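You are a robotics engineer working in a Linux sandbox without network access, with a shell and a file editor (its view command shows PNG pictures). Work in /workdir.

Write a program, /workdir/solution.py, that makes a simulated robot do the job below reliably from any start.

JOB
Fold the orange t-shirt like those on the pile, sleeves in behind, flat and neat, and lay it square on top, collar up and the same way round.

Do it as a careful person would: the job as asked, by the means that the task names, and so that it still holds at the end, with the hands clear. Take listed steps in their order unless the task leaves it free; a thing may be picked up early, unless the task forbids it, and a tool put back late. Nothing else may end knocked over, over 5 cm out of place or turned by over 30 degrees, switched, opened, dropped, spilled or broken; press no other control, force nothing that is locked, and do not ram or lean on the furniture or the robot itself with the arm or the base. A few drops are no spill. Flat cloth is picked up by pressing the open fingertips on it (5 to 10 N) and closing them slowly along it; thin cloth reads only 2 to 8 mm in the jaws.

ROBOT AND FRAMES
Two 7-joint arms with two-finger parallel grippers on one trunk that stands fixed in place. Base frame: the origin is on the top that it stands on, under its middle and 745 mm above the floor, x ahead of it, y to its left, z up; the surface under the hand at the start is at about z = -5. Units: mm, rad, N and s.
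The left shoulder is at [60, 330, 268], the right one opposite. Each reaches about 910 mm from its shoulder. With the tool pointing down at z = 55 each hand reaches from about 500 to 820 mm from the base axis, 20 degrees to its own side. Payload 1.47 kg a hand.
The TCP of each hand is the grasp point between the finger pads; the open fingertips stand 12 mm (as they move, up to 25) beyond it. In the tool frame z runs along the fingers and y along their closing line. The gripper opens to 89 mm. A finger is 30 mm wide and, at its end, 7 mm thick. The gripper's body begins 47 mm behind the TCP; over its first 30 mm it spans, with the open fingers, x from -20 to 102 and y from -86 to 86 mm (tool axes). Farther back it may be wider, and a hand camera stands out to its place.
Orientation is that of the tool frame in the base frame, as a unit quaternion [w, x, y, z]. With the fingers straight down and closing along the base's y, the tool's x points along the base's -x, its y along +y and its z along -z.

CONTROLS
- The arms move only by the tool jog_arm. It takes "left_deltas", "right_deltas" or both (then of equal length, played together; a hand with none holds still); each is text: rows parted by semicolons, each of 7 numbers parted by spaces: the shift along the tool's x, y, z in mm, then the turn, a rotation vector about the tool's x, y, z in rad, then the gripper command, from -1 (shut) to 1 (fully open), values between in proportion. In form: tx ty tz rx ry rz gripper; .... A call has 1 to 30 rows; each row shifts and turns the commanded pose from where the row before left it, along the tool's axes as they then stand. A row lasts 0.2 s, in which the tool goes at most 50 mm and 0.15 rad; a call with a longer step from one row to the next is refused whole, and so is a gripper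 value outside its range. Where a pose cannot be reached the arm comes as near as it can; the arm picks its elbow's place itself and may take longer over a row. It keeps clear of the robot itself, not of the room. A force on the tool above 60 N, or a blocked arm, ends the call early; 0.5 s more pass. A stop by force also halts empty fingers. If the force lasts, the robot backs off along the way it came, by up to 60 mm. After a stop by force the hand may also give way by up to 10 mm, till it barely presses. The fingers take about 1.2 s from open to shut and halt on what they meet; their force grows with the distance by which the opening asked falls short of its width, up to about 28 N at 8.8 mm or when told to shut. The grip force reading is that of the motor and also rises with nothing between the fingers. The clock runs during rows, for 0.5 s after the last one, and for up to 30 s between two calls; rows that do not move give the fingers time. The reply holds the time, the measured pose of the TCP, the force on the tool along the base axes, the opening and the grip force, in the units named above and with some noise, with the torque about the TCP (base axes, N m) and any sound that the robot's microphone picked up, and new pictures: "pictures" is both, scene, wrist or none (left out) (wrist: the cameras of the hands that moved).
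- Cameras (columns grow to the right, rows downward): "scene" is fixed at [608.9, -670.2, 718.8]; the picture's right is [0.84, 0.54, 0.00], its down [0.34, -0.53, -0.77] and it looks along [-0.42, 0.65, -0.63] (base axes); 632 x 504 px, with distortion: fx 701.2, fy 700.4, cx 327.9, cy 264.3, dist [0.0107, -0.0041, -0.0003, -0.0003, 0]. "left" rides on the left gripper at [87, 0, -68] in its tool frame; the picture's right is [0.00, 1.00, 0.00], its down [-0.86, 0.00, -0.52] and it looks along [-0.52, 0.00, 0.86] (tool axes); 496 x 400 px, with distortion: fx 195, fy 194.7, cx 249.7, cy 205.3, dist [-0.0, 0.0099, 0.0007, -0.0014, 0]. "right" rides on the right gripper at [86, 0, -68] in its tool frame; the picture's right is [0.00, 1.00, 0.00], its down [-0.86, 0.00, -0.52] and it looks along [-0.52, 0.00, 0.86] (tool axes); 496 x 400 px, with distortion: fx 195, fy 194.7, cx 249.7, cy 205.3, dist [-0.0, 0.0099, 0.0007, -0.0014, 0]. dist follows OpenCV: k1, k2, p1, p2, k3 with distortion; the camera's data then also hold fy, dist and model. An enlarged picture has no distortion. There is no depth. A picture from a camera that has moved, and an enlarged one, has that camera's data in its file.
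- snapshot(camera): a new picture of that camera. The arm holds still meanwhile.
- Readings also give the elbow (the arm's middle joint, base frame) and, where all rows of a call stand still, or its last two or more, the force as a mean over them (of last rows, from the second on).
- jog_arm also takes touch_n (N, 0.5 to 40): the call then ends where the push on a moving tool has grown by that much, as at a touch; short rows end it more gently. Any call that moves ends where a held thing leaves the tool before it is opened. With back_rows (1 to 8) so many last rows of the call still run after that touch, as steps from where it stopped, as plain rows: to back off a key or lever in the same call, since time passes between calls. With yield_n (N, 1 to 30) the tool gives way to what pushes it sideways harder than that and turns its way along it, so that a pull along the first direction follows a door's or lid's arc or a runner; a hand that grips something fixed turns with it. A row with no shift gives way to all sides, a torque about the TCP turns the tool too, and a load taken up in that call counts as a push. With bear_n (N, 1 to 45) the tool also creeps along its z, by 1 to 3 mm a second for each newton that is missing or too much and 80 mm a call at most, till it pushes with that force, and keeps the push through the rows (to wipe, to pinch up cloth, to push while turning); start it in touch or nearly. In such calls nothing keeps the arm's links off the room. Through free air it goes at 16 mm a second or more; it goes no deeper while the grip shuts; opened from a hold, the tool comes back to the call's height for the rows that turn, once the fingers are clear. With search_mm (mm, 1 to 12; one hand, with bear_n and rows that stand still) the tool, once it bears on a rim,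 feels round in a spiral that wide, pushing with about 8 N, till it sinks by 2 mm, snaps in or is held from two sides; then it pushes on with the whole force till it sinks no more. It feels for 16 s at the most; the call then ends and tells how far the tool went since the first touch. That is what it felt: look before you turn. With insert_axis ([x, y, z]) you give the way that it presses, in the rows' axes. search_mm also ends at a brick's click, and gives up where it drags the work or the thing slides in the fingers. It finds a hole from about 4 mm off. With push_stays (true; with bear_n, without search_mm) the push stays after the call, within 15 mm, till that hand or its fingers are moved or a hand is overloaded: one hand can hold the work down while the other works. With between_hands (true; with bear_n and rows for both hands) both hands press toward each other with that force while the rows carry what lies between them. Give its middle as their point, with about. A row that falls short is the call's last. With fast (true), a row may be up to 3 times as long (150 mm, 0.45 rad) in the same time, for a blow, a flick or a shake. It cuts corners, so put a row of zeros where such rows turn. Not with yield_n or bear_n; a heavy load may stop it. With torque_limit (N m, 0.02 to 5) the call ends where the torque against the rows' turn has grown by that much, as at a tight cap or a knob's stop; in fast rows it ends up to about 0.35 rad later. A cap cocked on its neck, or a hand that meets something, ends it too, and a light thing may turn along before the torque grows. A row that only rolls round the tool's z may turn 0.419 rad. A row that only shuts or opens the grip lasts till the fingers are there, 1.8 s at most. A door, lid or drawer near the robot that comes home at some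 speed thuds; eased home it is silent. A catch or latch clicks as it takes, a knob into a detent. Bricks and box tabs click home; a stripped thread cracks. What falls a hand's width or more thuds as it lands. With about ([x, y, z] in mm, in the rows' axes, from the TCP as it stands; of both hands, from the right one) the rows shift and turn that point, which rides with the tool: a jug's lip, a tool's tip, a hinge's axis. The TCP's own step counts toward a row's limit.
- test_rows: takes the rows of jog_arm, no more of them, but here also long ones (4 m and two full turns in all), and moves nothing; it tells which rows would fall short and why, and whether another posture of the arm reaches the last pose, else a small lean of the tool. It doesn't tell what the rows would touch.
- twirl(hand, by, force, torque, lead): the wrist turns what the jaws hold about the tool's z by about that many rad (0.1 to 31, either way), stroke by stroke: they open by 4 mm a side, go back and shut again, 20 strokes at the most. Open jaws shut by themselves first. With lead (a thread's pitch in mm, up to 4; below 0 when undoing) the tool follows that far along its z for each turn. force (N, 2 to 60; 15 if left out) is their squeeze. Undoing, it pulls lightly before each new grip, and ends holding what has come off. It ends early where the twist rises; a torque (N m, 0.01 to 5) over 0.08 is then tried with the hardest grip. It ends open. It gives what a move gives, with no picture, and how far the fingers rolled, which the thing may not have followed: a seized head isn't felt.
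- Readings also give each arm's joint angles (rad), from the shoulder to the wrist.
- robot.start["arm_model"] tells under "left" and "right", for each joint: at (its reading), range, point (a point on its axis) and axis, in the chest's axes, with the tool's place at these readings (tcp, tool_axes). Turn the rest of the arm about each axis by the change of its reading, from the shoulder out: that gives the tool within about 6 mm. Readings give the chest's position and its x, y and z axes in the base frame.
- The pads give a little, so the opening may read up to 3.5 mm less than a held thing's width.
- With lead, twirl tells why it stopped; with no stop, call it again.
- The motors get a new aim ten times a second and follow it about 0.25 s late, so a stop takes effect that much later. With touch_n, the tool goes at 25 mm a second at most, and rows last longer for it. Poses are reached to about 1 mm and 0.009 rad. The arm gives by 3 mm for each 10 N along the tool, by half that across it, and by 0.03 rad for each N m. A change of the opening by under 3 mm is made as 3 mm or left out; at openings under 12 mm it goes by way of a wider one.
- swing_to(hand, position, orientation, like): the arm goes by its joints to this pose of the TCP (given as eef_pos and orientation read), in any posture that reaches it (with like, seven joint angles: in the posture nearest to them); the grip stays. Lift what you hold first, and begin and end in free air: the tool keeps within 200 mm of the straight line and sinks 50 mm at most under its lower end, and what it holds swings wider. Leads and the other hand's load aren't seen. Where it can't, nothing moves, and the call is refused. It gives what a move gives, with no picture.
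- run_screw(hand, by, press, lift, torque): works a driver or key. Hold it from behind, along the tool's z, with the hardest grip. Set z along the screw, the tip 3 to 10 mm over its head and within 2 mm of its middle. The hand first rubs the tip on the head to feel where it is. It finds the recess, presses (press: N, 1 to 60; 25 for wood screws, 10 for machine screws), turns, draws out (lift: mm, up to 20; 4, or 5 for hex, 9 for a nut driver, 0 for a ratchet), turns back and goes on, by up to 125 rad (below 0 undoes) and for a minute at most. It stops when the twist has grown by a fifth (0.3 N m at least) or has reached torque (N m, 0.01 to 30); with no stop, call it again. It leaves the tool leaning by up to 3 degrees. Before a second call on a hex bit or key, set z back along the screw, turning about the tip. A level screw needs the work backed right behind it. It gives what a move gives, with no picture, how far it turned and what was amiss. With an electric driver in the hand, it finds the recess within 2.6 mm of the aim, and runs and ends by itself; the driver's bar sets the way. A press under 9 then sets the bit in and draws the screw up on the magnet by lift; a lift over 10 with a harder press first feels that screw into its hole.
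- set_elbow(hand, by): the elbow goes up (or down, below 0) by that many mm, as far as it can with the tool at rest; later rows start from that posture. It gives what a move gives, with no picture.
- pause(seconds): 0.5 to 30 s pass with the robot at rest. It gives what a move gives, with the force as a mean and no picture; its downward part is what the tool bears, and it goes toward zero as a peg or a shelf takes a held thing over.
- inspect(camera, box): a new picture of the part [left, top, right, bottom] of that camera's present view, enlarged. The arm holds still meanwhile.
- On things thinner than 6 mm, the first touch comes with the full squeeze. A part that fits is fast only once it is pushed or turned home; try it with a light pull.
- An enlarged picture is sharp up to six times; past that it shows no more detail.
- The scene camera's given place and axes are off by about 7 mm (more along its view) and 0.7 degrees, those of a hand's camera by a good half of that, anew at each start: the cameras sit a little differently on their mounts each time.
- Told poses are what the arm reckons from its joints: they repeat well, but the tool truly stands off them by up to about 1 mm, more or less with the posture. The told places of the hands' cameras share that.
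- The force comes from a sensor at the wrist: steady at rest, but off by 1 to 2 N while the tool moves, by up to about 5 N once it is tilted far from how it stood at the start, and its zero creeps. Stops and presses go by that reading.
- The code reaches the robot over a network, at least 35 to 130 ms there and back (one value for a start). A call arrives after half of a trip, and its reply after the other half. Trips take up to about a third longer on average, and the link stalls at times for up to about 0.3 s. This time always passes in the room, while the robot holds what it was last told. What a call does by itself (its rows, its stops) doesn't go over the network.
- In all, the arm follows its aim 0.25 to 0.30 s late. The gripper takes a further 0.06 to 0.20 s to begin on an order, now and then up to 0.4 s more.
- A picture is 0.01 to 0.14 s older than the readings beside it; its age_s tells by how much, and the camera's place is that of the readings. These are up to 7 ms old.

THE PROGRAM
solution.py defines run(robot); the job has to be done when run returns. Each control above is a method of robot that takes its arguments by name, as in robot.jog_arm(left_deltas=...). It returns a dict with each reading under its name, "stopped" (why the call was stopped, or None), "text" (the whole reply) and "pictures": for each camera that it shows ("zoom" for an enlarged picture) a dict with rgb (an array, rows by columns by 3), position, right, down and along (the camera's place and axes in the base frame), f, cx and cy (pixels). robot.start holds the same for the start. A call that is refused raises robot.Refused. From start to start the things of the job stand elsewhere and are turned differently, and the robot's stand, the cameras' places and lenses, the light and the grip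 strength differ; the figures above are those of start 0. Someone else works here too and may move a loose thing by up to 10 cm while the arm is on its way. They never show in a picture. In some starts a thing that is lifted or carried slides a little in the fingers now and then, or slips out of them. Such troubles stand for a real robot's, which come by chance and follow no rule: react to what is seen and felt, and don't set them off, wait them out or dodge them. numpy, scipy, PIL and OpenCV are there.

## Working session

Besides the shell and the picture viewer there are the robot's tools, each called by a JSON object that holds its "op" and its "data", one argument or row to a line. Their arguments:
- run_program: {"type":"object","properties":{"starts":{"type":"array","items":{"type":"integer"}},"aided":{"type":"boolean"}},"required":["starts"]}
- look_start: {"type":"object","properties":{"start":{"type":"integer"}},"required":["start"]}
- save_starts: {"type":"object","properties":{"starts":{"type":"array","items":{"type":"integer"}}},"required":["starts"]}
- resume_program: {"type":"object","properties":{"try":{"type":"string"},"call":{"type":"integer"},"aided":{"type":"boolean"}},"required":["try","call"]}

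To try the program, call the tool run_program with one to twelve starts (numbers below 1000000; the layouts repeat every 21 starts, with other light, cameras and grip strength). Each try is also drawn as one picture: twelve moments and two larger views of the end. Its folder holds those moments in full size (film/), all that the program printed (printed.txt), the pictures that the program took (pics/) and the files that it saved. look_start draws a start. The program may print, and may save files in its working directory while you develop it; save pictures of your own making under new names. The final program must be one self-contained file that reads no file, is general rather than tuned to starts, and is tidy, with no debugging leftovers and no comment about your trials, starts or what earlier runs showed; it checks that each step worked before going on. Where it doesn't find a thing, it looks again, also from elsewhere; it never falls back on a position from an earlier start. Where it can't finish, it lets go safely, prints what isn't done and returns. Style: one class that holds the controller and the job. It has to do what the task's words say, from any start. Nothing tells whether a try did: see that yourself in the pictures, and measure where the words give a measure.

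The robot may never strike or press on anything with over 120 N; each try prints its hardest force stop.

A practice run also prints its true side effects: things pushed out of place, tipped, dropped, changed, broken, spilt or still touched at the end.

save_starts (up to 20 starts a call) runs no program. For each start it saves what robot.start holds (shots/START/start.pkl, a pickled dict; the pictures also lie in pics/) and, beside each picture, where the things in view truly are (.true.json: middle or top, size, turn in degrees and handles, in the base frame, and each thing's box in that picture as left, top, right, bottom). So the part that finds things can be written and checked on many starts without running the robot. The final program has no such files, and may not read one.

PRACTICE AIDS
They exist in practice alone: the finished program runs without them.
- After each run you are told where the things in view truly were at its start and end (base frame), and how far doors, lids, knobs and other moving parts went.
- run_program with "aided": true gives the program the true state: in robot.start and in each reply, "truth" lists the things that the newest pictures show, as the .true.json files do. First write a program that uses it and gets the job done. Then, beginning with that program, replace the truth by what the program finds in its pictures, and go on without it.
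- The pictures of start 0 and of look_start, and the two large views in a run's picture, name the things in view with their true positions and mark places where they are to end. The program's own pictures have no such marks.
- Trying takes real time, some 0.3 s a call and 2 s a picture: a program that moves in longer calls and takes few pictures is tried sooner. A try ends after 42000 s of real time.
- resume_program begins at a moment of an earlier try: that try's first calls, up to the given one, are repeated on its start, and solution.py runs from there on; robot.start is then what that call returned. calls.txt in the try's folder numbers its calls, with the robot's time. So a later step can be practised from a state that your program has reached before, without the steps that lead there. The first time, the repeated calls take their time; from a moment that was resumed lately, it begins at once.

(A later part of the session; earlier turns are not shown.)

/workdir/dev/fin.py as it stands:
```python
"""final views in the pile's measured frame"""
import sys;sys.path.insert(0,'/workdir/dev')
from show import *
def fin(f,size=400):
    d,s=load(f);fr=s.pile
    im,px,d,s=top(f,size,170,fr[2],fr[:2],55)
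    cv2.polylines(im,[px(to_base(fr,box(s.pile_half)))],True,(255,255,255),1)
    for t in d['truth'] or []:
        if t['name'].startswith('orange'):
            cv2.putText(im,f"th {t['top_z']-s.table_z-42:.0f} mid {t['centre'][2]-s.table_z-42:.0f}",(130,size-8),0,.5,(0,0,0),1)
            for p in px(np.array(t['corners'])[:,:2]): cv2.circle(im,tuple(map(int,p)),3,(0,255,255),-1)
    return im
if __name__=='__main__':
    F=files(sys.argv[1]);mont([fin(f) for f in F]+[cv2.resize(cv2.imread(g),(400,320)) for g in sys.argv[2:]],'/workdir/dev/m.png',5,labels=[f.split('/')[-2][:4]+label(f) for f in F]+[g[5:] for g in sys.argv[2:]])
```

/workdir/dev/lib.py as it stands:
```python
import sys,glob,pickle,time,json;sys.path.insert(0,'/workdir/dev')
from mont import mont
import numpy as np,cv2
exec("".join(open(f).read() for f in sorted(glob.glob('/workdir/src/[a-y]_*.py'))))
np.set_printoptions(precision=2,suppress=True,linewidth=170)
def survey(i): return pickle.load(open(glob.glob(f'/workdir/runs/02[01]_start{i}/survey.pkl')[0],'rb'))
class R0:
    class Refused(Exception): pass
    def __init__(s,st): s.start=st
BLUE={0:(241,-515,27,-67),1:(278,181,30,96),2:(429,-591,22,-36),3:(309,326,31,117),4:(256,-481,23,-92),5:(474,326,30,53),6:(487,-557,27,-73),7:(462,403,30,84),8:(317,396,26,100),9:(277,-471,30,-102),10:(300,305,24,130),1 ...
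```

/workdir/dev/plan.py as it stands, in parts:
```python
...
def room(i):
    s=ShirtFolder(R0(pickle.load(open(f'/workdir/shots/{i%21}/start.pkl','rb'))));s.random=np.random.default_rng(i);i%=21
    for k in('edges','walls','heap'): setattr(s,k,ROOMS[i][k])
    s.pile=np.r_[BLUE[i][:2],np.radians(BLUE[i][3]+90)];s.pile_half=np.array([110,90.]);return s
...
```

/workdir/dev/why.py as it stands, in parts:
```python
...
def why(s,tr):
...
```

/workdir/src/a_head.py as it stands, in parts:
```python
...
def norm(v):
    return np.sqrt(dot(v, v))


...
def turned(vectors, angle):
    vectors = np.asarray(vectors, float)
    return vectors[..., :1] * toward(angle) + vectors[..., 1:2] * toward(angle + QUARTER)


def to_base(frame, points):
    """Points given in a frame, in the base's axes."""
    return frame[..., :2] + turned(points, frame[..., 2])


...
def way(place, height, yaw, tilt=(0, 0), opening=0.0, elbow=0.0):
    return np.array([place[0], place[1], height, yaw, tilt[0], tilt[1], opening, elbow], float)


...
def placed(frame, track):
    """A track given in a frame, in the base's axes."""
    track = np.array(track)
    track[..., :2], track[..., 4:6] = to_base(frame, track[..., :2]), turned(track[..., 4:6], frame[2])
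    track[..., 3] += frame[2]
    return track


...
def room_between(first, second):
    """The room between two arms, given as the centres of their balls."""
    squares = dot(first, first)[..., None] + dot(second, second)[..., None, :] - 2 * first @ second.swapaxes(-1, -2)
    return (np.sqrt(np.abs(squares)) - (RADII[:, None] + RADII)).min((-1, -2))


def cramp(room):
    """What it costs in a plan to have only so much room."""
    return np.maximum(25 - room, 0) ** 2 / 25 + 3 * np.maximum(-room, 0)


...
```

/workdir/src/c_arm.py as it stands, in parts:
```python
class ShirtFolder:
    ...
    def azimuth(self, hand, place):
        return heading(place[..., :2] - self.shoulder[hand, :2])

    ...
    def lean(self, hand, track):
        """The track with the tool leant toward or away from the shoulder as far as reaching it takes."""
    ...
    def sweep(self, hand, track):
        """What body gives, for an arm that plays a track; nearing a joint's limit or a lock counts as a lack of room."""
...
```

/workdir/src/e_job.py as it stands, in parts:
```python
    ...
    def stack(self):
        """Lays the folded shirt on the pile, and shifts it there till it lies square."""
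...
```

```bash
cd /workdir && cat dev/fd.py dev/pk.py dev/show.py dev/rows.py; cat shots/0/pics/*scene.true.json | head -80; ls runs/066_start176 runs/066_start176/*/
```

```text
"""flat, strip and packet in the strip's frame, with the hands' points"""
import sys;sys.path.insert(0,'/workdir/dev')
from show import *
R=[[],[],[]]
for f in files(sys.argv[1]):
    d,s=load(f);fr=s.frame;A=sorted(glob.glob(f.rsplit('/',1)[0]+'/*.pkl'));k=A.index(f)
    for row,g,c,h in((0,A[max(k-3,0)],215,4),(1,A[k-1],215,8),(2,f,100,16)):
        im,px,_,_=top(g,480,250,fr[2]+np.pi,to_base(fr,(215,0)),h)
        if row:
            for t in s.under_way.values():
                for p in px(t[[2,-5],:2]): cv2.circle(im,tuple(map(int,p)),3,(255,0,0),-1)
        if row==2: cv2.polylines(im,[px(s.shirt)],True,(255,255,255),1);im=im[:270]
        im=np.ascontiguousarray(im[:,110:370] if row else cv2.resize(im,(260,260),interpolation=cv2.INTER_AREA));cv2.putText(im,label(g),(2,14),0,.45,(0,255,255),1);R[row].append(im)
cv2.imwrite('/workdir/dev/m.png',np.vstack([np.hstack(r) for r in R]))
"""views in the shirt's frame: globs, cols, size, centre along, half"""
import sys;sys.path.insert(0,'/workdir/dev')
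from show import *
F=files(sys.argv[1]);ims=[]
for f in F:
    d,s=load(f);pl=d['places'];im,px,d,s=top(f,int(sys.argv[3]),float(sys.argv[4]),s.frame[2]+np.pi,(pl.min(0)+pl.max(0))/2);ims.append(im)
mont(ims,'/workdir/dev/m.png',int(sys.argv[2]),labels=[f.split('/')[-2][:4]+label(f) for f in F])
"""python3 dev/show.py 'glob' cols size : top-down views of saved looks"""
import sys;sys.path.insert(0,'/workdir/dev')
from lib import *
import re
def load(f):
    d=pickle.load(open(f,'rb'));s=ShirtFolder.__new__(ShirtFolder);s.__dict__.update(d['state']);return d,s
def top(f,size=380,half=None,ang=0,centre=None,height=None):
    d,s=load(f);pl=d['places'];c=(pl.min(0)+pl.max(0))/2 if centre is None else centre
    half=half or np.abs(pl-c).max()+40
    ax=np.linspace(half,-half,size);P=c+turned(mesh(ax,ax),ang)
    cam=camera_of(d['pic'],s.mount[d['hand']])
    px=pixels_of(d['pic'],(at_height(P,s.table_z+(d['height'] if height is None else height))-cam[0])@cam[1].T).astype(np.float32)
    im=cv2.remap(np.ascontiguousarray(d['pic']['rgb'][...,::-1]),px,None,cv2.INTER_LINEAR)
    def topx(p): return ((half-turned(np.asarray(p,float)-c,-ang))[:,::-1]*(size-1)/2/half).round().astype(np.int32)
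    cv2.line(im,(5,size-5),(5+int(100*size/2/half),size-5),(255,0,0),2)
    return im,topx,d,s
def files(pat):
    return sorted(sum((glob.glob('/workdir/runs/'+p+'*.pkl') for p in pat.split(',')),[]),key=lambda f:[int(x) for x in re.findall(r'\d+',f)])
def label(f): return re.sub(r'.*start(\d+)/(.*).pkl',r'\1 \2',f)
if __name__=='__main__':
    F=files(sys.argv[1]);size=int(sys.argv[3]);half=float(sys.argv[4]) if len(sys.argv)>4 else None
    mont([top(f,size,half)[0] for f in F],'/workdir/dev/m.png',int(sys.argv[2]),labels=[label(f) for f in F])
"""python3 dev/rows.py RUN size half names [starts]: one row per start"""
import sys;sys.path.insert(0,'/workdir/dev')
from show import *
run,size,half,names=sys.argv[1],int(sys.argv[2]),float(sys.argv[3]) or None,sys.argv[4].split(',')
R=[]
for n in sys.argv[5:] or sorted((d.split('start')[-1] for d in glob.glob(f'/workdir/runs/{run}_start*')),key=int):
    F=files(','.join(f'{run}_start{n}/*{x}' for x in names))
    if F: R.append(F)
w=max(map(len,R));ims=[];L=[]
for F in R:
    ims+=[top(f,size,half)[0] for f in F]+[np.zeros((size,size,3),np.uint8)]*(w-len(F));L+=[label(f) for f in F]+['']*(w-len(F))
mont(ims,'/workdir/dev/m.png',w*max(1,2000//(w*size)),labels=L)
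{"time_s": 0.0, "things": [{"name": "orange t-shirt", "centre": [255.0, -180.0, 21.0], "corners": [[162.0, -250.0, 1.0], [283.0, -277.0, 27.0], [387.0, -152.0, 3.0], [186.0, -89.0, 3.0]], "top_z": 68.0, "own_corners": [[271.0, -169.0, -3.0], [204.0, -164.0, -3.0], [162.0, -161.0, 1.0], [353.0, -169.0, -4.0]], "lies_open": 0.24, "neck": [161.0, -114.0, -3.0], "box": [230, 321, 408, 456]}, {"name": "folded blue t-shirt", "centre": [241.0, -515.0, 27.0], "size": [189.0, 229.0, 21.0], "yaw": -67.0, "tilt": 0, "foot_top_z": [16.0, 37.0], "box": [26, 502, 217, 530]}, {"name": "folded green t-shirt", "centre": [249.0, -501.0, 5.0], "size": [189.0, 229.0, 21.0], "yaw": -70.0, "tilt": 0, "foot_top_z": [-7.0, 18.0]}]}runs/066_start176:
12_see_pile.pkl
13_resumed.pkl
calls.txt
film
film.png
log.txt
pics
printed.txt
solution.py

runs/066_start176/film/:
00_443s.png
01_443s.png
02_443s.png
03_459s.png
04_459s.png
05_459s.png
06_459s.png
07_459s.png
08_459s.png
09_473s.png
10_473s.png
11_473s.png

runs/066_start176/pics/:
148_zoom.json
148_zoom.png
149_zoom.json
149_zoom.png
157_left.json
157_left.png
157_right.json
157_right.png
157_scene.json
157_scene.png
162_zoom.json
162_zoom.png
```

```bash
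cd /workdir && python3 dev/fin.py '066_start176/13,067_start176/13' runs/066_start176/pics/157_scene.png runs/066_start176/film/11_473s.png runs/067_start176/film/11*.png; cat runs/066_start176/log.txt | cut -c1-250
```

```text
#119 [2s t=None] LOOK 12_see_pile z=-5.5 own=[[367, 148, 8], [448, 119, 12], [416, 40, 10], [412, 95, 2]] neck=[436, 156, -3] open=0.28 top=35.0
#119 [2s t=None] HOLD room=28 cost=0 1:[314.0, 107.0] yaw=1.2 tilt=0.42,0.42 j3=-0.2 0:[448.0, 54.0] yaw=-1.9 tilt=0.42,0.42 j3=0.3
#120 [5s t=444.9]   move<settle<approach<reach_for<reach_for  321 458 488 o=63.7 F=-0 -0 0 q=-0.7 -0.3 -0.0 1.6 0.3 2.0 -2.1 | 274 -312 580 o=24.3 F=0 0 -0 q=0.1 -0.5 -0.0 1.4 -0.0 2.2 1.2
#121 [6s t=444.9] REFUSED swing_to it found no way there; nothing moved
#122 [7s t=446.5]   swing<swing<approach<reach_for<reach_for  321 458 488 o=63.7 F=-0 -0 0 q=-0.7 -0.3 -0.0 1.6 0.3 2.0 -2.1 | 274 -312 580 o=24.3 F=0 0 -0 q=0.1 -0.5 -0.0 1.4 -0.0 2.2 1.2
#123 [8s t=448.8]   swing<swing<approach<reach_for<reach_for  321 459 488 o=63.7 F=-0 0 0 q=-0.7 -0.3 -0.0 1.6 0.3 2.0 -2.1 | 304 110 117 o=24.3 F=0 -0 0 q=1.4 0.3 -0.1 2.1 -0.5 0.9 0.4
#124 [10s t=450.8]   swing<swing<approach<reach_for<reach_for  457 51 117 o=63.7 F=-1 -0 -0 q=0.3 0.5 0.3 1.7 -0.0 1.4 -1.3 | 304 110 117 o=24.3 F=0 -0 0 q=1.4 0.3 -0.1 2.1 -0.5 0.9 0.4
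#125 [11s t=452.4]   move<settle<approach<reach_for<reach_for  458 50 118 o=63.7 F=-0 0 -0 q=0.3 0.5 0.3 1.7 -0.0 1.4 -1.3 | 304 110 117 o=63.7 F=0 -0 0 q=1.4 0.3 -0.1 2.1 -0.5 0.9 0.4
#125 [11s t=452.4] ends [array([ 0.  ,  0.  ,  0.  , -6.28,  0.  ,  0.  ,  0.  , -0.2 ]), array([ 0.  ,  0.  ,  0.  , -9.42,  0.  ,  0.  ,  0.  ,  0.26])]
#126 [64s t=456.8]   move<across<resumed<run<<module>  442 56 26 o=8.3 F=-1 1 6 q=0.3 0.6 0.3 1.8 -0.1 1.2 -1.3 | 322 104 26 o=10.4 F=1 -1 5 q=1.3 0.5 -0.2 2.1 -0.6 0.7 0.5
#127 [104s t=459.0]   move<across<resumed<run<<module>  436 59 154 o=7.7 F=-0 0 -0 q=0.3 0.4 0.3 1.7 -0.0 1.4 -1.3 | 323 102 154 o=9.6 F=0 0 -0 q=1.3 0.2 -0.1 2.0 -0.5 0.9 0.3
#128 [206s t=465.8]   move<across<resumed<run<<module>  287 505 132 o=29.6 F=-0 -0 0 q=-0.4 -0.3 -0.4 2.6 0.2 1.1 -0.8 | 329 284 135 o=30.1 F=0 0 0 q=0.7 0.6 0.5 1.7 -0.0 0.6 -2.3
#129 [209s t=468.9]   swing<swing<approach<look<look  320 459 489 o=29.6 F=-0 -0 0 q=-0.7 -0.3 -0.0 1.6 0.3 2.0 -2.1 | 329 284 134 o=30.1 F=0 0 0 q=0.7 0.6 0.5 1.7 -0.0 0.6 -2.3
#130 [210s t=470.6]   swing<swing<approach<look<look  320 459 489 o=29.6 F=-0 -0 0 q=-0.7 -0.3 -0.0 1.6 0.3 2.0 -2.1 | 323 284 438 o=30.1 F=0 -0 0 q=0.9 0.5 0.4 1.0 -0.2 1.3 -2.1
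#131 [211s t=472.4]   move<settle<approach<look<look  320 459 489 o=88.8 F=-1 -0 0 q=-0.7 -0.3 -0.0 1.6 0.3 2.0 -2.1 | 324 285 438 o=30.1 F=0 -0 0 q=0.9 0.5 0.4 1.0 -0.2 1.3 -2.1
#132 [212s t=None] LOOK 13_resumed z=-5.5 own=[[263, 343, 51], [244, 434, 50], [325, 446, 49], [285, 412, 42]] neck=[216, 395, 38] open=0.28 top=73.0
```

View /workdir/dev/m.png

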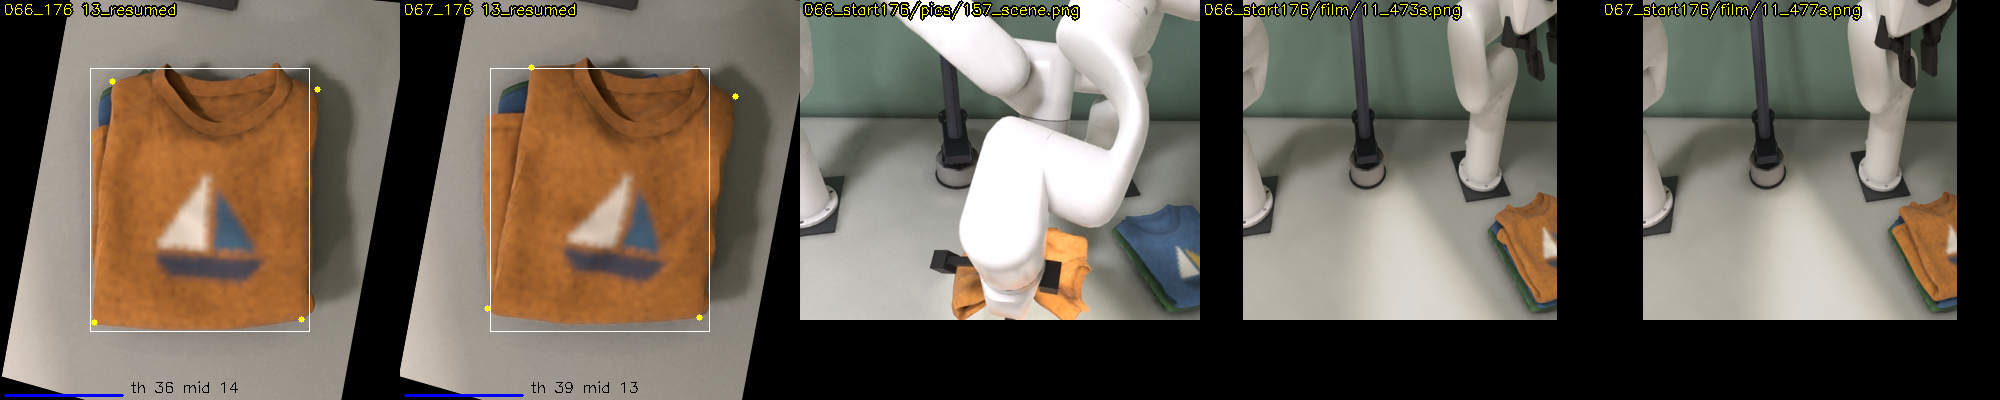

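```bash
cd /workdir && for d in runs/063_*; do echo $d $(ls $d | grep pkl | tr '\n' ' ' | sed 's/.pkl//g'); done
```

```text
runs/063_start169 01_see_pile 02_spread 03_trail_out 04_free_hem 05_turn_over 06_fold 07_fold 08_fold 09_see_pile 10_line_up 11_stack 12_stack 13_stack
runs/063_start170 01_see_pile 02_spread 03_trail_out 04_free_hem 05_turn_over 06_fold 07_fold 08_fold 09_see_pile 10_stack
runs/063_start171 01_see_pile 02_spread 03_trail_out 04_free_hem 05_turn_over 06_fold 07_fold
runs/063_start173 01_see_pile 02_spread 03_trail_out 04_free_hem 05_turn_over 06_fold 07_fold 08_fold 09_see_pile 10_see_pile 11_stack
runs/063_start176 01_see_pile 02_spread 03_trail_out 04_free_hem 05_turn_over 06_turn_over 07_turn_over 08_fold 09_fold 10_fold 11_see_pile 12_stack
runs/063_start178 01_see_pile 02_spread 03_trail_out 04_free_hem 05_turn_over 06_fold 07_fold 08_fold 09_see_pile 10_line_up 11_stack 12_stack 13_stack 14_stack
runs/063_start180 01_see_pile 02_spread 03_trail_out 04_free_hem 05_turn_over 06_fold 07_fold 08_fold 09_see_pile 10_line_up
runs/063_start182 01_see_pile 02_spread 03_trail_out 04_free_hem 05_spread 06_turn_over 07_fold 08_fold 09_fold
runs/063_start183 01_see_pile 02_spread 03_trail_out 04_free_hem 05_spread 06_spread 07_trail_out 08_free_hem 09_free_hem 10_turn_over 11_turn_over 12_fold 13_fold 14_fold 15_fold
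runs/063_start184 01_see_pile 02_spread 03_trail_out 04_free_hem 05_turn_over 06_fold
runs/063_start186 01_see_pile 02_spread 03_trail_out 04_free_hem 05_free_hem 06_spread 07_trail_out 08_free_hem 09_turn_over 10_fold 11_fold
runs/063_start187 01_see_pile 02_spread 03_trail_out 04_free_hem 05_turn_over 06_fold 07_fold 08_fold 09_see_pile 10_line_up
```

```bash
cd /workdir && python3 dev/fd.py '063_start169/08,063_start170/08,063_start173/08,063_start176/10,063_start178/08,063_start180/08,063_start187/08'
```

```text
(no output)
```

View /workdir/dev/m.png

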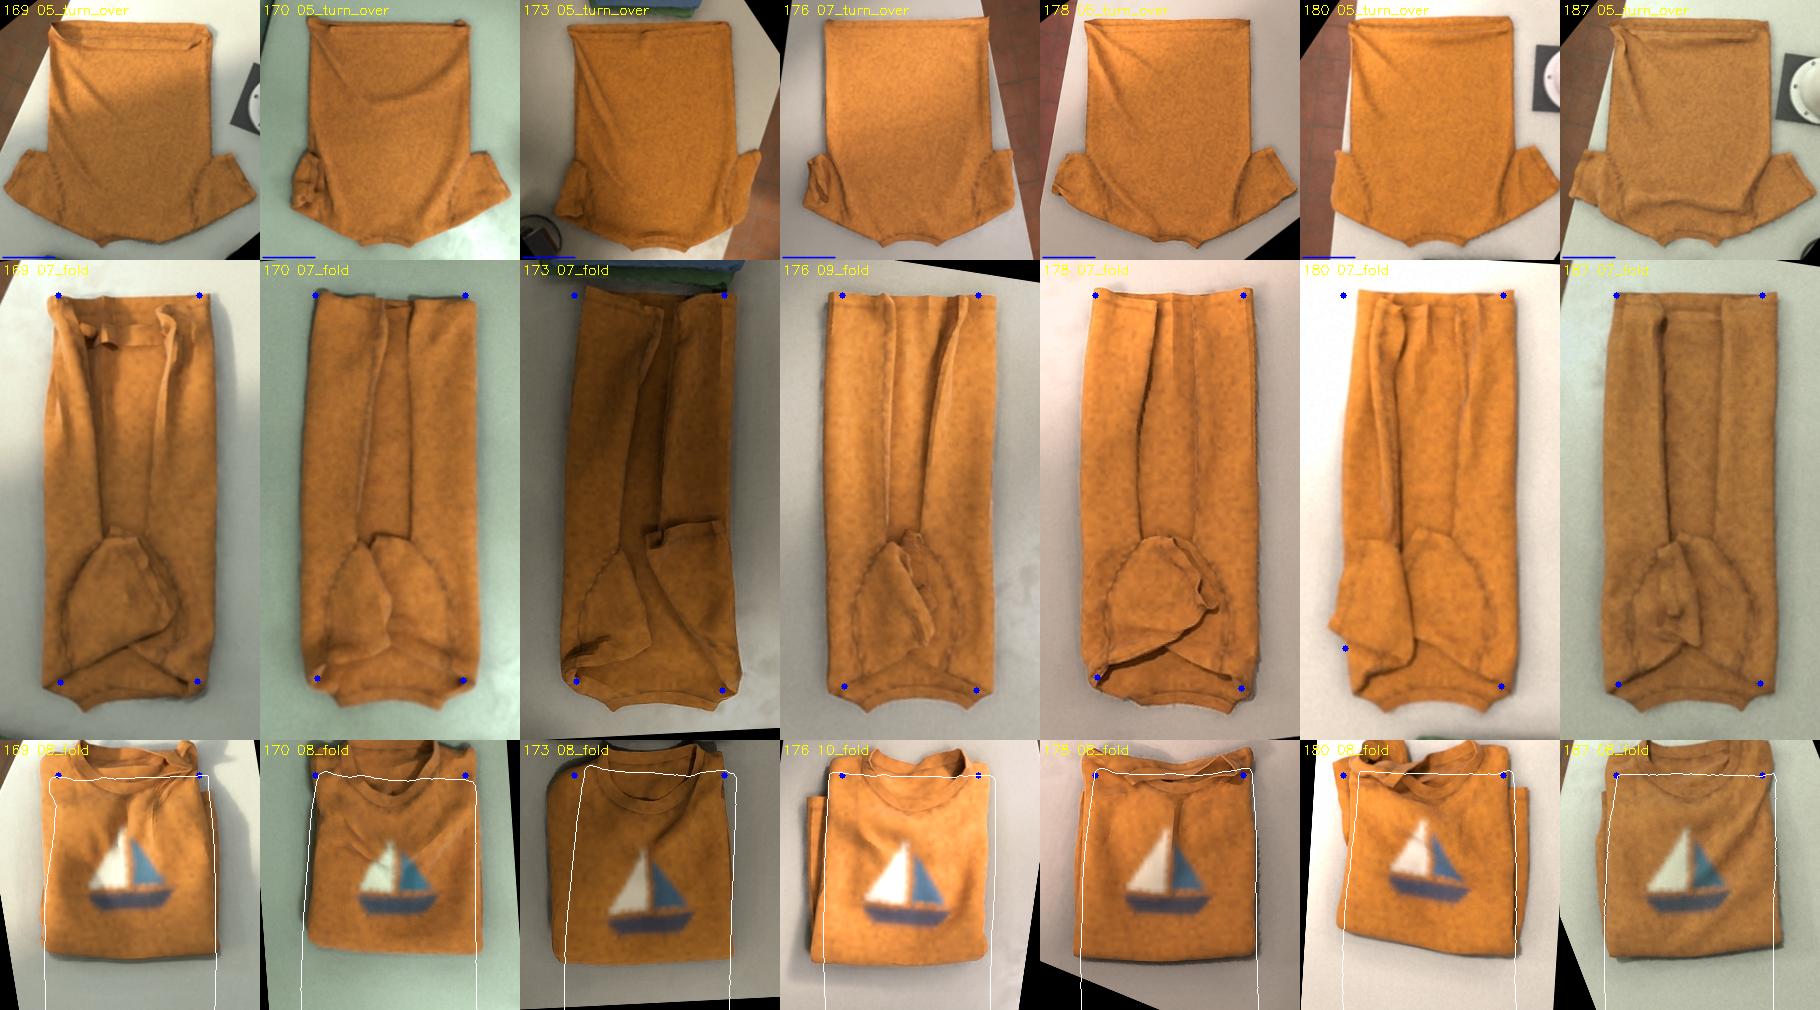

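```bash
cd /workdir && cp -r src old/src_067 && time python3 dev/plan.py 16 2 6 4 1 12 19 15 18 10 2>&1 | cut -c1-200
```

```text
   direct 76 cpu 1
2 [ 554.1 -222.2    2.5] cost 176 cpu 36 clear 68 20/4 7/20 16/5 13/18 22/76
   direct 39 cpu 1
6 [ 560.8 -240.3    2.5] cost 141 cpu 27 clear 73 19/7 12/13 8/22 13/20 22/39
   direct 74 cpu 1
4 [510.  180.    4.1] cost 115 cpu 39 clear 63 23/3 15/10 21/1 17/9 22/74
   direct 161 cpu 72
16 [457.6 237.    4.1] cost 232 cpu 50 clear 42 22/3 13/10 16/8 13/13 26/36 22/79
   direct 365 cpu 60
1 [ 390.7 -381.6    1.8] cost 301 cpu 34 clear 34 7/24 18/5 19/5 14/22 9/43 25/28
   direct 235 cpu 65
12 [ 335.6 -432.4    1.6] cost 433 cpu 32 clear 21 2/59 -2/46 23/23 6/34 35/29 13/55 
     0 L:lean0@5/23=-2 R:lim3@12/23=14 R:wall19@17/23=14 R:own8@13/23=18 
     1 R:lim3@2/21=-2 R:lean0@1/21=14 R:lock0@19/21=14 arms22-10@0/21=17
   direct 64 cpu 1
15 [214.6 241.7   4.8] cost 582 cpu 21 clear -6 -3/62 8/29 -1/62 -1/94 22/64 
     0 L:mast6@11/23=-3 L:own2@22/23=-2 L:lean0@5/23=-1 L:lim3@20/23=3 
     2 cloth=-1 L:lean0@1/21=9 L:lim3@1/21=10 L:own8@0/21=16 
     3 L:lim3@16/22=-1 arms12-13@18/22=6 R:wall11@17/22=9 L:own0@19/22=13
   direct 487 cpu 67
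19 [ 339.8 -400.7    1.7] cost 377 cpu 35 clear 0 4/36 13/18 15/7 9/25 35/32 12/43 
     0 L:lean0@5/23=1 L:edge0@3/23=4 R:lim3@12/23=10 R:own8@14/23=14
   direct 122 cpu 71
18 [512.6 -45.1   2.2] cost 256 cpu 38 clear -12 19/18 29/3 19/9 3/37 13/26 22/42 
     3 L:wall11@17/22=3 arms6-8@2/22=7
   direct 565 cpu 68
10 [ 446.6 -333.9    1.9] cost 276 cpu 38 clear 80 16/14 16/11 17/11 14/15 27/62 9/59
real	7m3.989s
user	11m34.419s
sys	1m9.832s
```

View /workdir/dev/m.png

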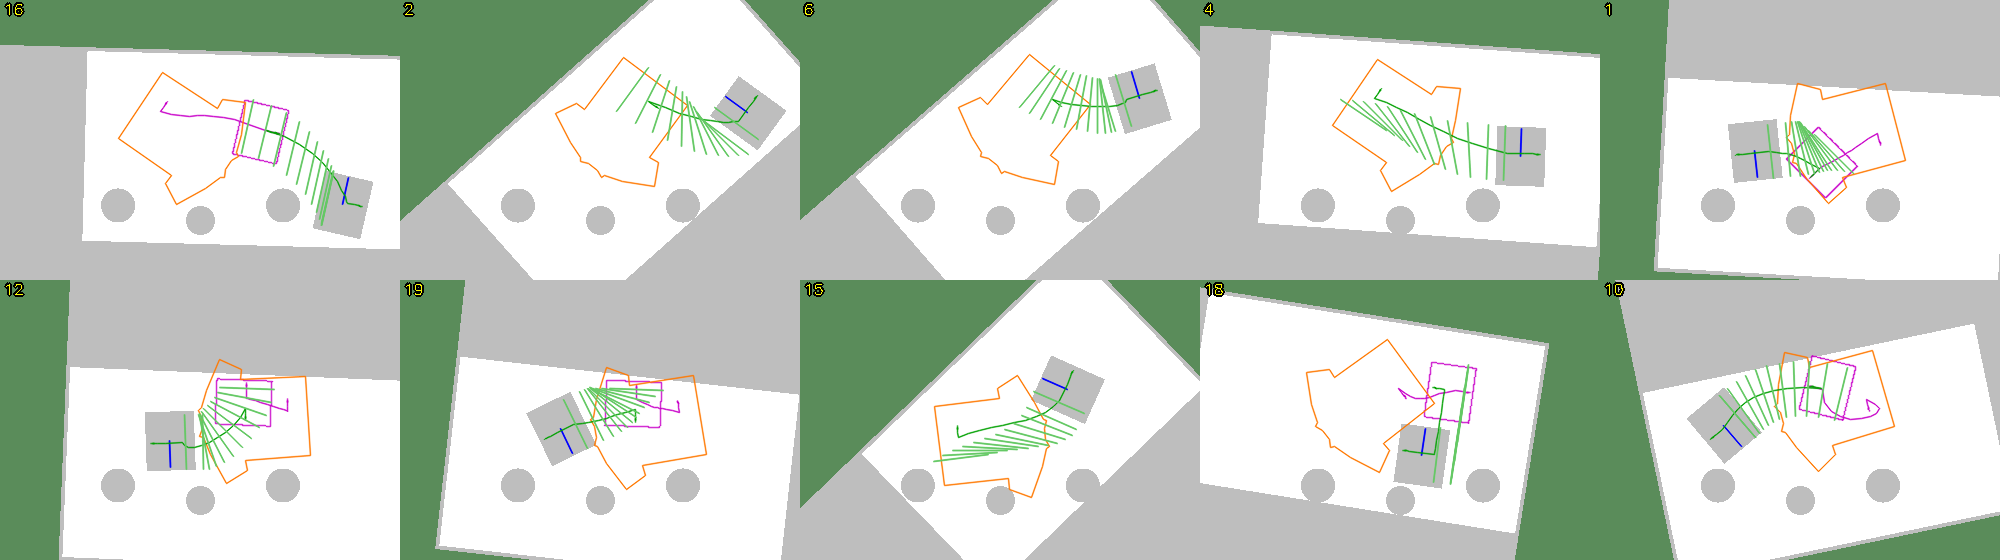

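```bash
cd /workdir && cat > dev/two3.py <<'E'
import sys;sys.path.insert(0,'/workdir/dev')
from plan import *
def down(side,G,half=91):
    return np.array([way((G-b,side*(half-i)),43+z,0,(0,-.42*side),o) for b,i,z,o in((20,44,80,0),(20,44,56,0),(8,38,28,0),(0,29,14,0),(0,29,20,22),(0,-9,20,22),(0,-9,70,22))])
def one(a):
    i,dx,dy=a
    s=room(i);s.pile_half=np.array([111,93.]);fr=np.r_[to_base(s.pile,(dx,dy)),s.pile[2]];job=placed(fr,np.stack([down(1,12),down(-1,12)],1));R=s.random;best=(1e9,)
    for first in (0,):
      for flips in itertools.product((0,1),(0,1)):
        hands=np.array([first,1-first]);j=job.copy();mid=(j[...,3]-s.azimuth(hands,j)).mean(0);j[...,3]+=np.pi*(np.floor(-mid/np.pi)+flips)
        mu=np.zeros((2,4));sd=np.ones((2,4))*(.2,.35,.35,.6)
        for it in range(9):
            X=mu+sd*R.normal(size=(60,2,4));v=np.repeat(j[:,None],60,1)
            v[...,3]+=X[...,0];v[...,4:6]+=X[...,1:3];v[...,7]=X[...,3];H=np.tile(hands,(60,1))
            c,r=s.sweep(H,v);lv=s.lean(H,v);lv2=s.lean(H,s.lean(H,lv));rr=np.c_[r.min(0),room_between(c[:,:,0],c[:,:,1]).min(0),(100*(1.4-norm(lv2[...,4:6]))).min(0)]
            cost=cramp(rr).sum(1)+(X**2@(60,10,10,1)).sum(1);k=np.argsort(cost)[:10];mu=X[k].mean(0);sd=.5*sd+.5*X[k].std(0)
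            if cost[k[0]]<best[0]: best=(cost[k[0]],rr[k[0]],hands,lv[:,k[0]],X[k[0]],v[:,k[0]])
            if it==2 and cost[k[0]]>best[0]+300: break
    c,rr,hands,lv,X,v=best
    return f"{a} {c:.0f} {rr.round()} tilt {turned(lv[3,:,4:6],-s.pile[2]).round(1).tolist()} yaw {X[:,0].round(1)} j3 {X[:,3].round(1)} "+why(s,dict(zip(hands.tolist(),v.swapaxes(0,1))))
import multiprocessing as mp
A=[(16,dx,dy) for dy in(0,30) for dx in(0,30,60,100,150,240)]+[(i,dx,dy) for i in(2,6) for dx,dy in((0,30),(0,50),(0,70),(0,90),(45,0),(45,30))]+[(i,0,0) for i in(0,4,9,11,18,12)]
print("\n".join(mp.Pool(2).map(one,A,1)))
E
time python3 dev/two3.py
```

```text
(16, 0, 0) 130 [-6. 12. -5. 13. 61.] tilt [[-0.4, -1.0], [0.5, 0.6]] yaw [-0.3 -0.1] j3 [1.3 1. ] L:other12@1/8=-6 arms4-23@0/8=-5 R:lim0@0/8=12 L:lean0@2/8=16
(16, 30, 0) 55 [ 7. 18.  5. 15. 42.] tilt [[-0.3, -0.9], [0.6, 0.8]] yaw [-0.4  0. ] j3 [1.3 1. ] L:lean0@2/8=-1 arms4-23@0/8=5 L:other12@1/8=7 R:lim0@0/8=18
(16, 60, 0) 30 [  5.  40.  16.  26. 130.] tilt [[-0.2, -0.9], [-0.1, 0.1]] yaw [0.3 0.1] j3 [ 1.1 -1.2] L:other6@5/8=5 L:lean0@2/8=9 arms12-23@0/8=16
(16, 100, 0) 8 [ 23.  38.  53.  26. 114.] tilt [[0.0, -1.0], [-0.0, 0.3]] yaw [0.  0.2] j3 [ 1.2 -1.4] 
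(16, 150, 0) 30 [  9.  20.  25.  16. 106.] tilt [[0.1, -0.4], [-0.3, 0.0]] yaw [ 0.2 -0.1] j3 [ 0.7 -0.9] L:lean0@0/8=-14 L:other6@1/8=9 R:lock0@7/8=20
(16, 240, 0) 247 [ 19.  40.  47. -29.  87.] tilt [[-0.5, 0.1], [0.5, 0.2]] yaw [-0.2  0.2] j3 [ 1.3 -1.4] L:lean0@5/8=-14 L:other6@3/8=19
(16, 0, 30) 63 [ 5. 16.  1. 12. 65.] tilt [[-0.6, -0.9], [0.5, 0.6]] yaw [0.1 0.2] j3 [-0.2  0.9] L:lean0@2/8=-9 arms8-23@0/8=1 L:other8@1/8=5 R:lim0@0/8=16
(16, 30, 30) 25 [12. 21. 14. 19. 59.] tilt [[-0.5, -0.9], [0.5, 0.6]] yaw [-0.1  0.1] j3 [-0.1  0.9] L:lean0@2/8=3 L:other8@1/8=12 arms8-23@0/8=14
(16, 60, 30) 8 [25. 27. 28. 39. 91.] tilt [[-0.3, -0.9], [-0.5, 0.2]] yaw [-0.1  0.1] j3 [ 1.4 -0.8] 
(16, 100, 30) 5 [28. 28. 27. 41. 83.] tilt [[-0.2, -0.9], [-0.2, 0.5]] yaw [-0.1 -0. ] j3 [ 1.1 -0.9] L:lean0@2/8=10
(16, 150, 30) 2 [ 29.  37.  32.  34. 100.] tilt [[-0.0, -0.9], [-0.1, 0.4]] yaw [-0.  0.] j3 [ 1.  -0.7] L:lean0@2/8=15
(16, 240, 30) 40 [ 43.  45.  21.   9. 127.] tilt [[-0.2, 0.2], [0.1, 0.1]] yaw [-0.1 -0. ] j3 [ 0.8 -0.6] L:lean0@2/8=-14
(2, 0, 30) 96 [ 43.  24.  30.  -5. 107.] tilt [[0.2, 0.3], [0.3, -0.1]] yaw [-0.   0.4] j3 [ 0.8 -0.9] L:lean0@5/8=-14
(2, 0, 50) 44 [ 50.  39.  17.   6. 125.] tilt [[0.1, 0.2], [0.1, 0.1]] yaw [ 0.1 -0.1] j3 [ 0.9 -0.1] L:lean0@3/8=-14 arms12-22@6/8=17
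(2, 0, 70) 4 [ 36.  39.  26.  20. 120.] tilt [[-0.4, -0.6], [-0.1, 0.2]] yaw [0. 0.] j3 [ 0.3 -0.3] L:lean0@1/8=-8
(2, 0, 90) 1 [ 33.  38.  27.  51. 112.] tilt [[-0.4, -0.6], [-0.1, 0.3]] yaw [-0.  0.] j3 [ 0.4 -0.6] L:lean0@1/8=19
(2, 45, 0) 175 [ 54.  38.  64. -20. 122.] tilt [[0.1, 0.3], [0.1, -0.1]] yaw [-0.   0.1] j3 [1.  0.8] L:lean0@0/8=-14
(2, 45, 30) 22 [ 26.  38.  48.  10. 114.] tilt [[-0.1, -0.2], [0.1, 0.3]] yaw [-0.  0.] j3 [ 0.6 -0.3] L:lean0@0/8=-14
(6, 0, 30) 26 [ 40.  39.  85.  13. 120.] tilt [[0.0, -0.1], [0.1, 0.1]] yaw [-0.1  0. ] j3 [1.3 0.2] L:lean0@0/8=-14
(6, 0, 50) 0 [25. 36. 82. 45. 90.] tilt [[0.0, -0.8], [-0.0, 0.5]] yaw [-0. -0.] j3 [-0.2  0.1] L:lean0@1/8=19
(6, 0, 70) 0 [36. 37. 79. 65. 95.] tilt [[0.1, -0.7], [-0.0, 0.4]] yaw [ 0. -0.] j3 [-0.  0.] 
(6, 0, 90) 0 [49. 37. 76. 77. 99.] tilt [[0.0, -0.6], [-0.0, 0.4]] yaw [-0.  0.] j3 [0.1 0.1] 
(6, 45, 0) 51 [ 33.  34.  61.  18. 106.] tilt [[-0.2, 0.7], [-0.1, 0.3]] yaw [-0. -0.] j3 [ 0.8 -0.3] L:lean0@2/8=-14
(6, 45, 30) 40 [34. 36. 81.  9. 89.] tilt [[-0.1, 0.2], [0.4, 0.3]] yaw [ 0. -0.] j3 [-0.8  0.3] L:lean0@2/8=-14
(0, 0, 0) 2 [ 37.  38.  24.  85. 108.] tilt [[-0.3, -0.4], [-0.1, 0.3]] yaw [0. 0.] j3 [ 0.3 -0.6] 
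(4, 0, 0) 0 [38. 36. 26. 99. 93.] tilt [[-0.1, -0.4], [0.0, 0.5]] yaw [-0.  0.] j3 [ 0.1 -0.4] 
(9, 0, 0) 0 [37. 36. 36. 95. 96.] tilt [[-0.0, -0.4], [0.0, 0.4]] yaw [0. 0.] j3 [-0.1 -0.2] 
(11, 0, 0) 28 [ 36.  49.  30. 106.  21.] tilt [[0.2, 0.2], [0.4, 0.7]] yaw [ 0.1 -0. ] j3 [-0.4 -0.8] R:lean0@2/8=-14
(18, 0, 0) 2 [ 36.  26.  52.  87. 105.] tilt [[-0.2, -0.5], [-0.3, 0.2]] yaw [-0.  0.] j3 [0.  0.9] 
(12, 0, 0) 6 [36. 37. 26. 86. 96.] tilt [[-0.4, -0.3], [0.4, 0.2]] yaw [ 0.1 -0.1] j3 [0.1 0.9] 
real	0m9.814s
user	0m17.422s
sys	0m1.163s
```

```bash
cd /workdir && grep -n -B7 "TROUBLE" runs/063_start186/log.txt | cut -c1-260 | head -40; echo; grep -c REFUSED runs/063_*/log.txt; grep -E "TROUBLE|SITE|HOLD" runs/063_start183/log.txt | cut -c1-200
```

```text
87-#56 [1790s t=209.2]   swing<swing<approach<reach_for<reach_for  418 550 115 o=28.4 F=0 0 0 q=-0.2 -0.0 -0.3 2.4 -0.1 0.7 -1.5 | 274 -312 575 o=27.5 F=0 -0 -0 q=0.1 -0.5 -0.0 1.4 -0.0 2.2 -1.1
88-#56 [1790s t=209.2] TIGHT [174.  -9. 374.]
89-#56 [1790s t=209.2] POSTURE off by 0.16 wanted [-0.4 -0.  -0.2  2.4 -0.1  0.7 -1.5]
90-#57 [1793s t=212.5]   swing<swing<approach<reach_for<reach_for  418 550 115 o=28.4 F=0 0 0 q=-0.2 -0.0 -0.3 2.4 -0.1 0.7 -1.5 | 625 310 268 o=27.5 F=-0 0 0 q=0.5 1.1 0.9 0.8 -1.0 0.6 -0.8
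91-#58 [1794s t=213.6]   swing<swing<approach<reach_for<reach_for  418 550 115 o=28.4 F=0 0 0 q=-0.2 -0.0 -0.3 2.4 -0.1 0.7 -1.5 | 626 310 109 o=27.5 F=-0 1 0 q=0.5 1.4 0.9 0.8 -1.2 0.5 -0.7
92-#59 [1812s t=215.0]   move<take_hold<free_hem  418 550 18 o=28.4 F=0 0 3 q=-0.2 0.3 -0.3 2.4 0.1 0.4 -1.6 | 624 311 15 o=28.4 F=-1 2 6 q=0.6 1.6 0.7 0.7 -1.3 0.2 -0.5
93-#60 [1889s t=217.3]   move<take_hold<free_hem STOP stopped in row 5 (right hand): the held thing left the tool; the commanded pose is now the measured one 420 549 18 o=3.3 F=0 0 2 q=-0.2 0.3 -0.3 2.5 0.1 0.4 -1.6 | 628 309 17 o=0.0 F=-1 0 2 q=0.6 1.6 0.7 0.
94:#60 [1889s t=217.3] TROUBLE free_hem: stopped in row 5 (right hand): the held thing left the tool; the commanded pose is now the measured one
--
184-#130 [2863s t=431.3]   swing<swing<approach<reach_for<reach_for  396 186 484 o=50.4 F=0 -0 0 q=0.6 -0.1 0.0 1.4 -0.3 2.0 2.1 | 324 56 275 o=24.0 F=-0 0 0 q=0.7 -0.1 0.3 2.1 0.0 1.0 0.9
185-#131 [2864s t=432.6]   swing<swing<approach<reach_for<reach_for  396 186 484 o=50.4 F=0 0 0 q=0.6 -0.1 0.0 1.4 -0.3 2.0 2.1 | 324 56 115 o=24.0 F=-0 0 0 q=0.7 0.1 0.3 2.4 -0.1 0.6 1.0
186-#132 [2866s t=435.3]   swing<swing<approach<reach_for<reach_for  489 69 115 o=50.4 F=1 0 0 q=0.9 0.4 -0.4 1.9 0.3 1.1 0.4 | 324 56 115 o=24.0 F=0 0 -0 q=0.7 0.1 0.3 2.4 -0.1 0.6 1.0
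187-#133 [2867s t=436.7]   move<settle<approach<reach_for<reach_for  488 69 115 o=50.4 F=0 0 0 q=0.9 0.4 -0.4 1.9 0.3 1.1 0.4 | 324 56 115 o=49.9 F=-0 0 0 q=0.7 0.1 0.3 2.4 -0.1 0.6 1.0
188-#134 [2871s t=438.1]   move<take_hold<fold_once  489 70 18 o=50.4 F=0 -0 3 q=0.9 0.6 -0.4 1.9 0.4 0.9 0.3 | 323 57 18 o=49.9 F=0 1 0 q=0.8 0.3 0.2 2.4 -0.3 0.3 1.2
189-#135 [2903s t=441.2]   move<take_hold<fold_once  489 69 20 o=4.8 F=2 1 6 q=0.9 0.6 -0.4 1.9 0.4 0.9 0.3 | 324 60 19 o=4.8 F=-0 1 7 q=0.8 0.3 0.2 2.4 -0.3 0.3 1.2
190-#136 [2956s t=447.6]   move<fold_once  472 477 132 o=24.0 F=0 0 -0 q=0.1 0.3 -0.7 2.0 0.5 1.3 -0.7 | 300 448 124 o=24.4 F=0 1 0 q=1.3 1.1 0.1 0.9 -0.4 0.7 1.5
191:#136 [2957s t=447.6] TROUBLE fold_and_stack: there is no free way for the arms

runs/063_start169/log.txt:0
runs/063_start170/log.txt:0
runs/063_start171/log.txt:0
runs/063_start173/log.txt:0
runs/063_start176/log.txt:0
runs/063_start178/log.txt:0
runs/063_start180/log.txt:0
runs/063_start182/log.txt:0
runs/063_start183/log.txt:138
runs/063_start184/log.txt:0
runs/063_start186/log.txt:0
runs/063_start187/log.txt:0
#19 [197s t=None] SITE folding_site cost=635 [ 176.97 -213.35    1.39] 139s
#21 [294s t=None] SITE staging_site cost=142 [107.1   41.22   5.85] 74s
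#21 [345s t=None] SITE trail_out cost=41 [ 150.   -240.      1.18] 52s
#21 [345s t=None] HOLD room=31 cost=0 0:[235.0, -128.0] yaw=-2.9 tilt=0.00,0.00 j3=0.0
#31 [1239s t=None] SITE staging_site cost=113 [120.    30.     5.69] 15s
#31 [1240s t=None] HOLD room=14 cost=14 0:[330.0, 179.0] yaw=1.3 tilt=0.03,0.03 j3=-0.1 1:[231.0, -235.0] yaw=1.3 tilt=0.35,0.35 j3=0.6
#42 [1870s t=None] SITE folding_site cost=771 [ 136.77 -241.23    1.11] 29s
#42 [1887s t=None] SITE staging_site cost=397 [136.3  202.28   5.58] 17s
#42 [1887s t=None] HOLD room=-17 cost=248 0:[239.0, 170.0] yaw=0.6 tilt=0.10,0.46 j3=0.9 1:[62.0, -37.0] yaw=1.2 tilt=0.27,0.65 j3=0.5
#42 [1887s t=None] TROUBLE turn_over: the arms have no room for the next step
#46 [1929s t=None] SITE staging_site cost=743 [ 150.   -240.      1.18] 18s
#46 [1929s t=None] HOLD room=-5 cost=159 0:[239.0, 168.0] yaw=0.9 tilt=0.19,0.21 j3=-0.2 1:[64.0, -38.0] yaw=1.2 tilt=0.23,0.68 j3=-0.3
#50 [1951s t=238.8] TROUBLE turn_over: a move fell short
#56 [1975s t=None] SITE staging_site cost=148 [144.66  27.44   5.62] 14s
#56 [1984s t=None] SITE trail_out cost=15 [ 122.37 -204.41    0.95] 9s
#56 [1984s t=None] HOLD room=33 cost=0 0:[248.0, -311.0] yaw=1.5 tilt=0.00,0.00 j3=0.0
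#66 [2245s t=None] HOLD room=9 cost=16 0:[395.0, 172.0] yaw=-2.4 tilt=0.04,0.04 j3=-0.1 1:[177.0, -150.0] yaw=1.0 tilt=0.20,0.20 j3=1.3
#79 [2555s t=None] SITE folding_site cost=613 [ 158.14 -216.72    1.3 ] 50s
#79 [2556s t=None] HOLD room=-2 cost=81 0:[202.0, 143.0] yaw=-2.0 tilt=0.12,0.43 j3=-0.1 1:[32.0, -79.0] yaw=1.0 tilt=0.01,0.48 j3=0.0
#91 [2827s t=None] SITE folding_site cost=483 [ 150.24 -205.54    1.06] 26s
#91 [2827s t=None] HOLD room=-1 cost=71 1:[28.0, -204.0] yaw=-0.1 tilt=0.07,0.47 j3=0.5 0:[291.0, -252.0] yaw=-3.6 tilt=0.03,0.02 j3=-0.5
#104 [3067s t=None] HOLD room=11 cost=30 1:[26.0, -108.0] yaw=0.9 tilt=0.02,0.51 j3=0.9 0:[130.0, 210.0] yaw=-2.0 tilt=0.07,0.51 j3=1.2
#386 [3224s t=709.8] TROUBLE fold_once: there is no free way for the arms
#393 [3233s t=None] HOLD room=12 cost=25 1:[29.0, -107.0] yaw=0.9 tilt=0.02,0.42 j3=-0.8 0:[132.0, 208.0] yaw=1.2 tilt=0.05,0.52 j3=0.9
#399 [3283s t=736.0] TROUBLE fold_once: stopped in row 4 (left hand): the held thing left the tool; the commanded pose is now the measured one
#408 [3320s t=None] TROUBLE fold_and_stack: a fold did not come out neatly
```

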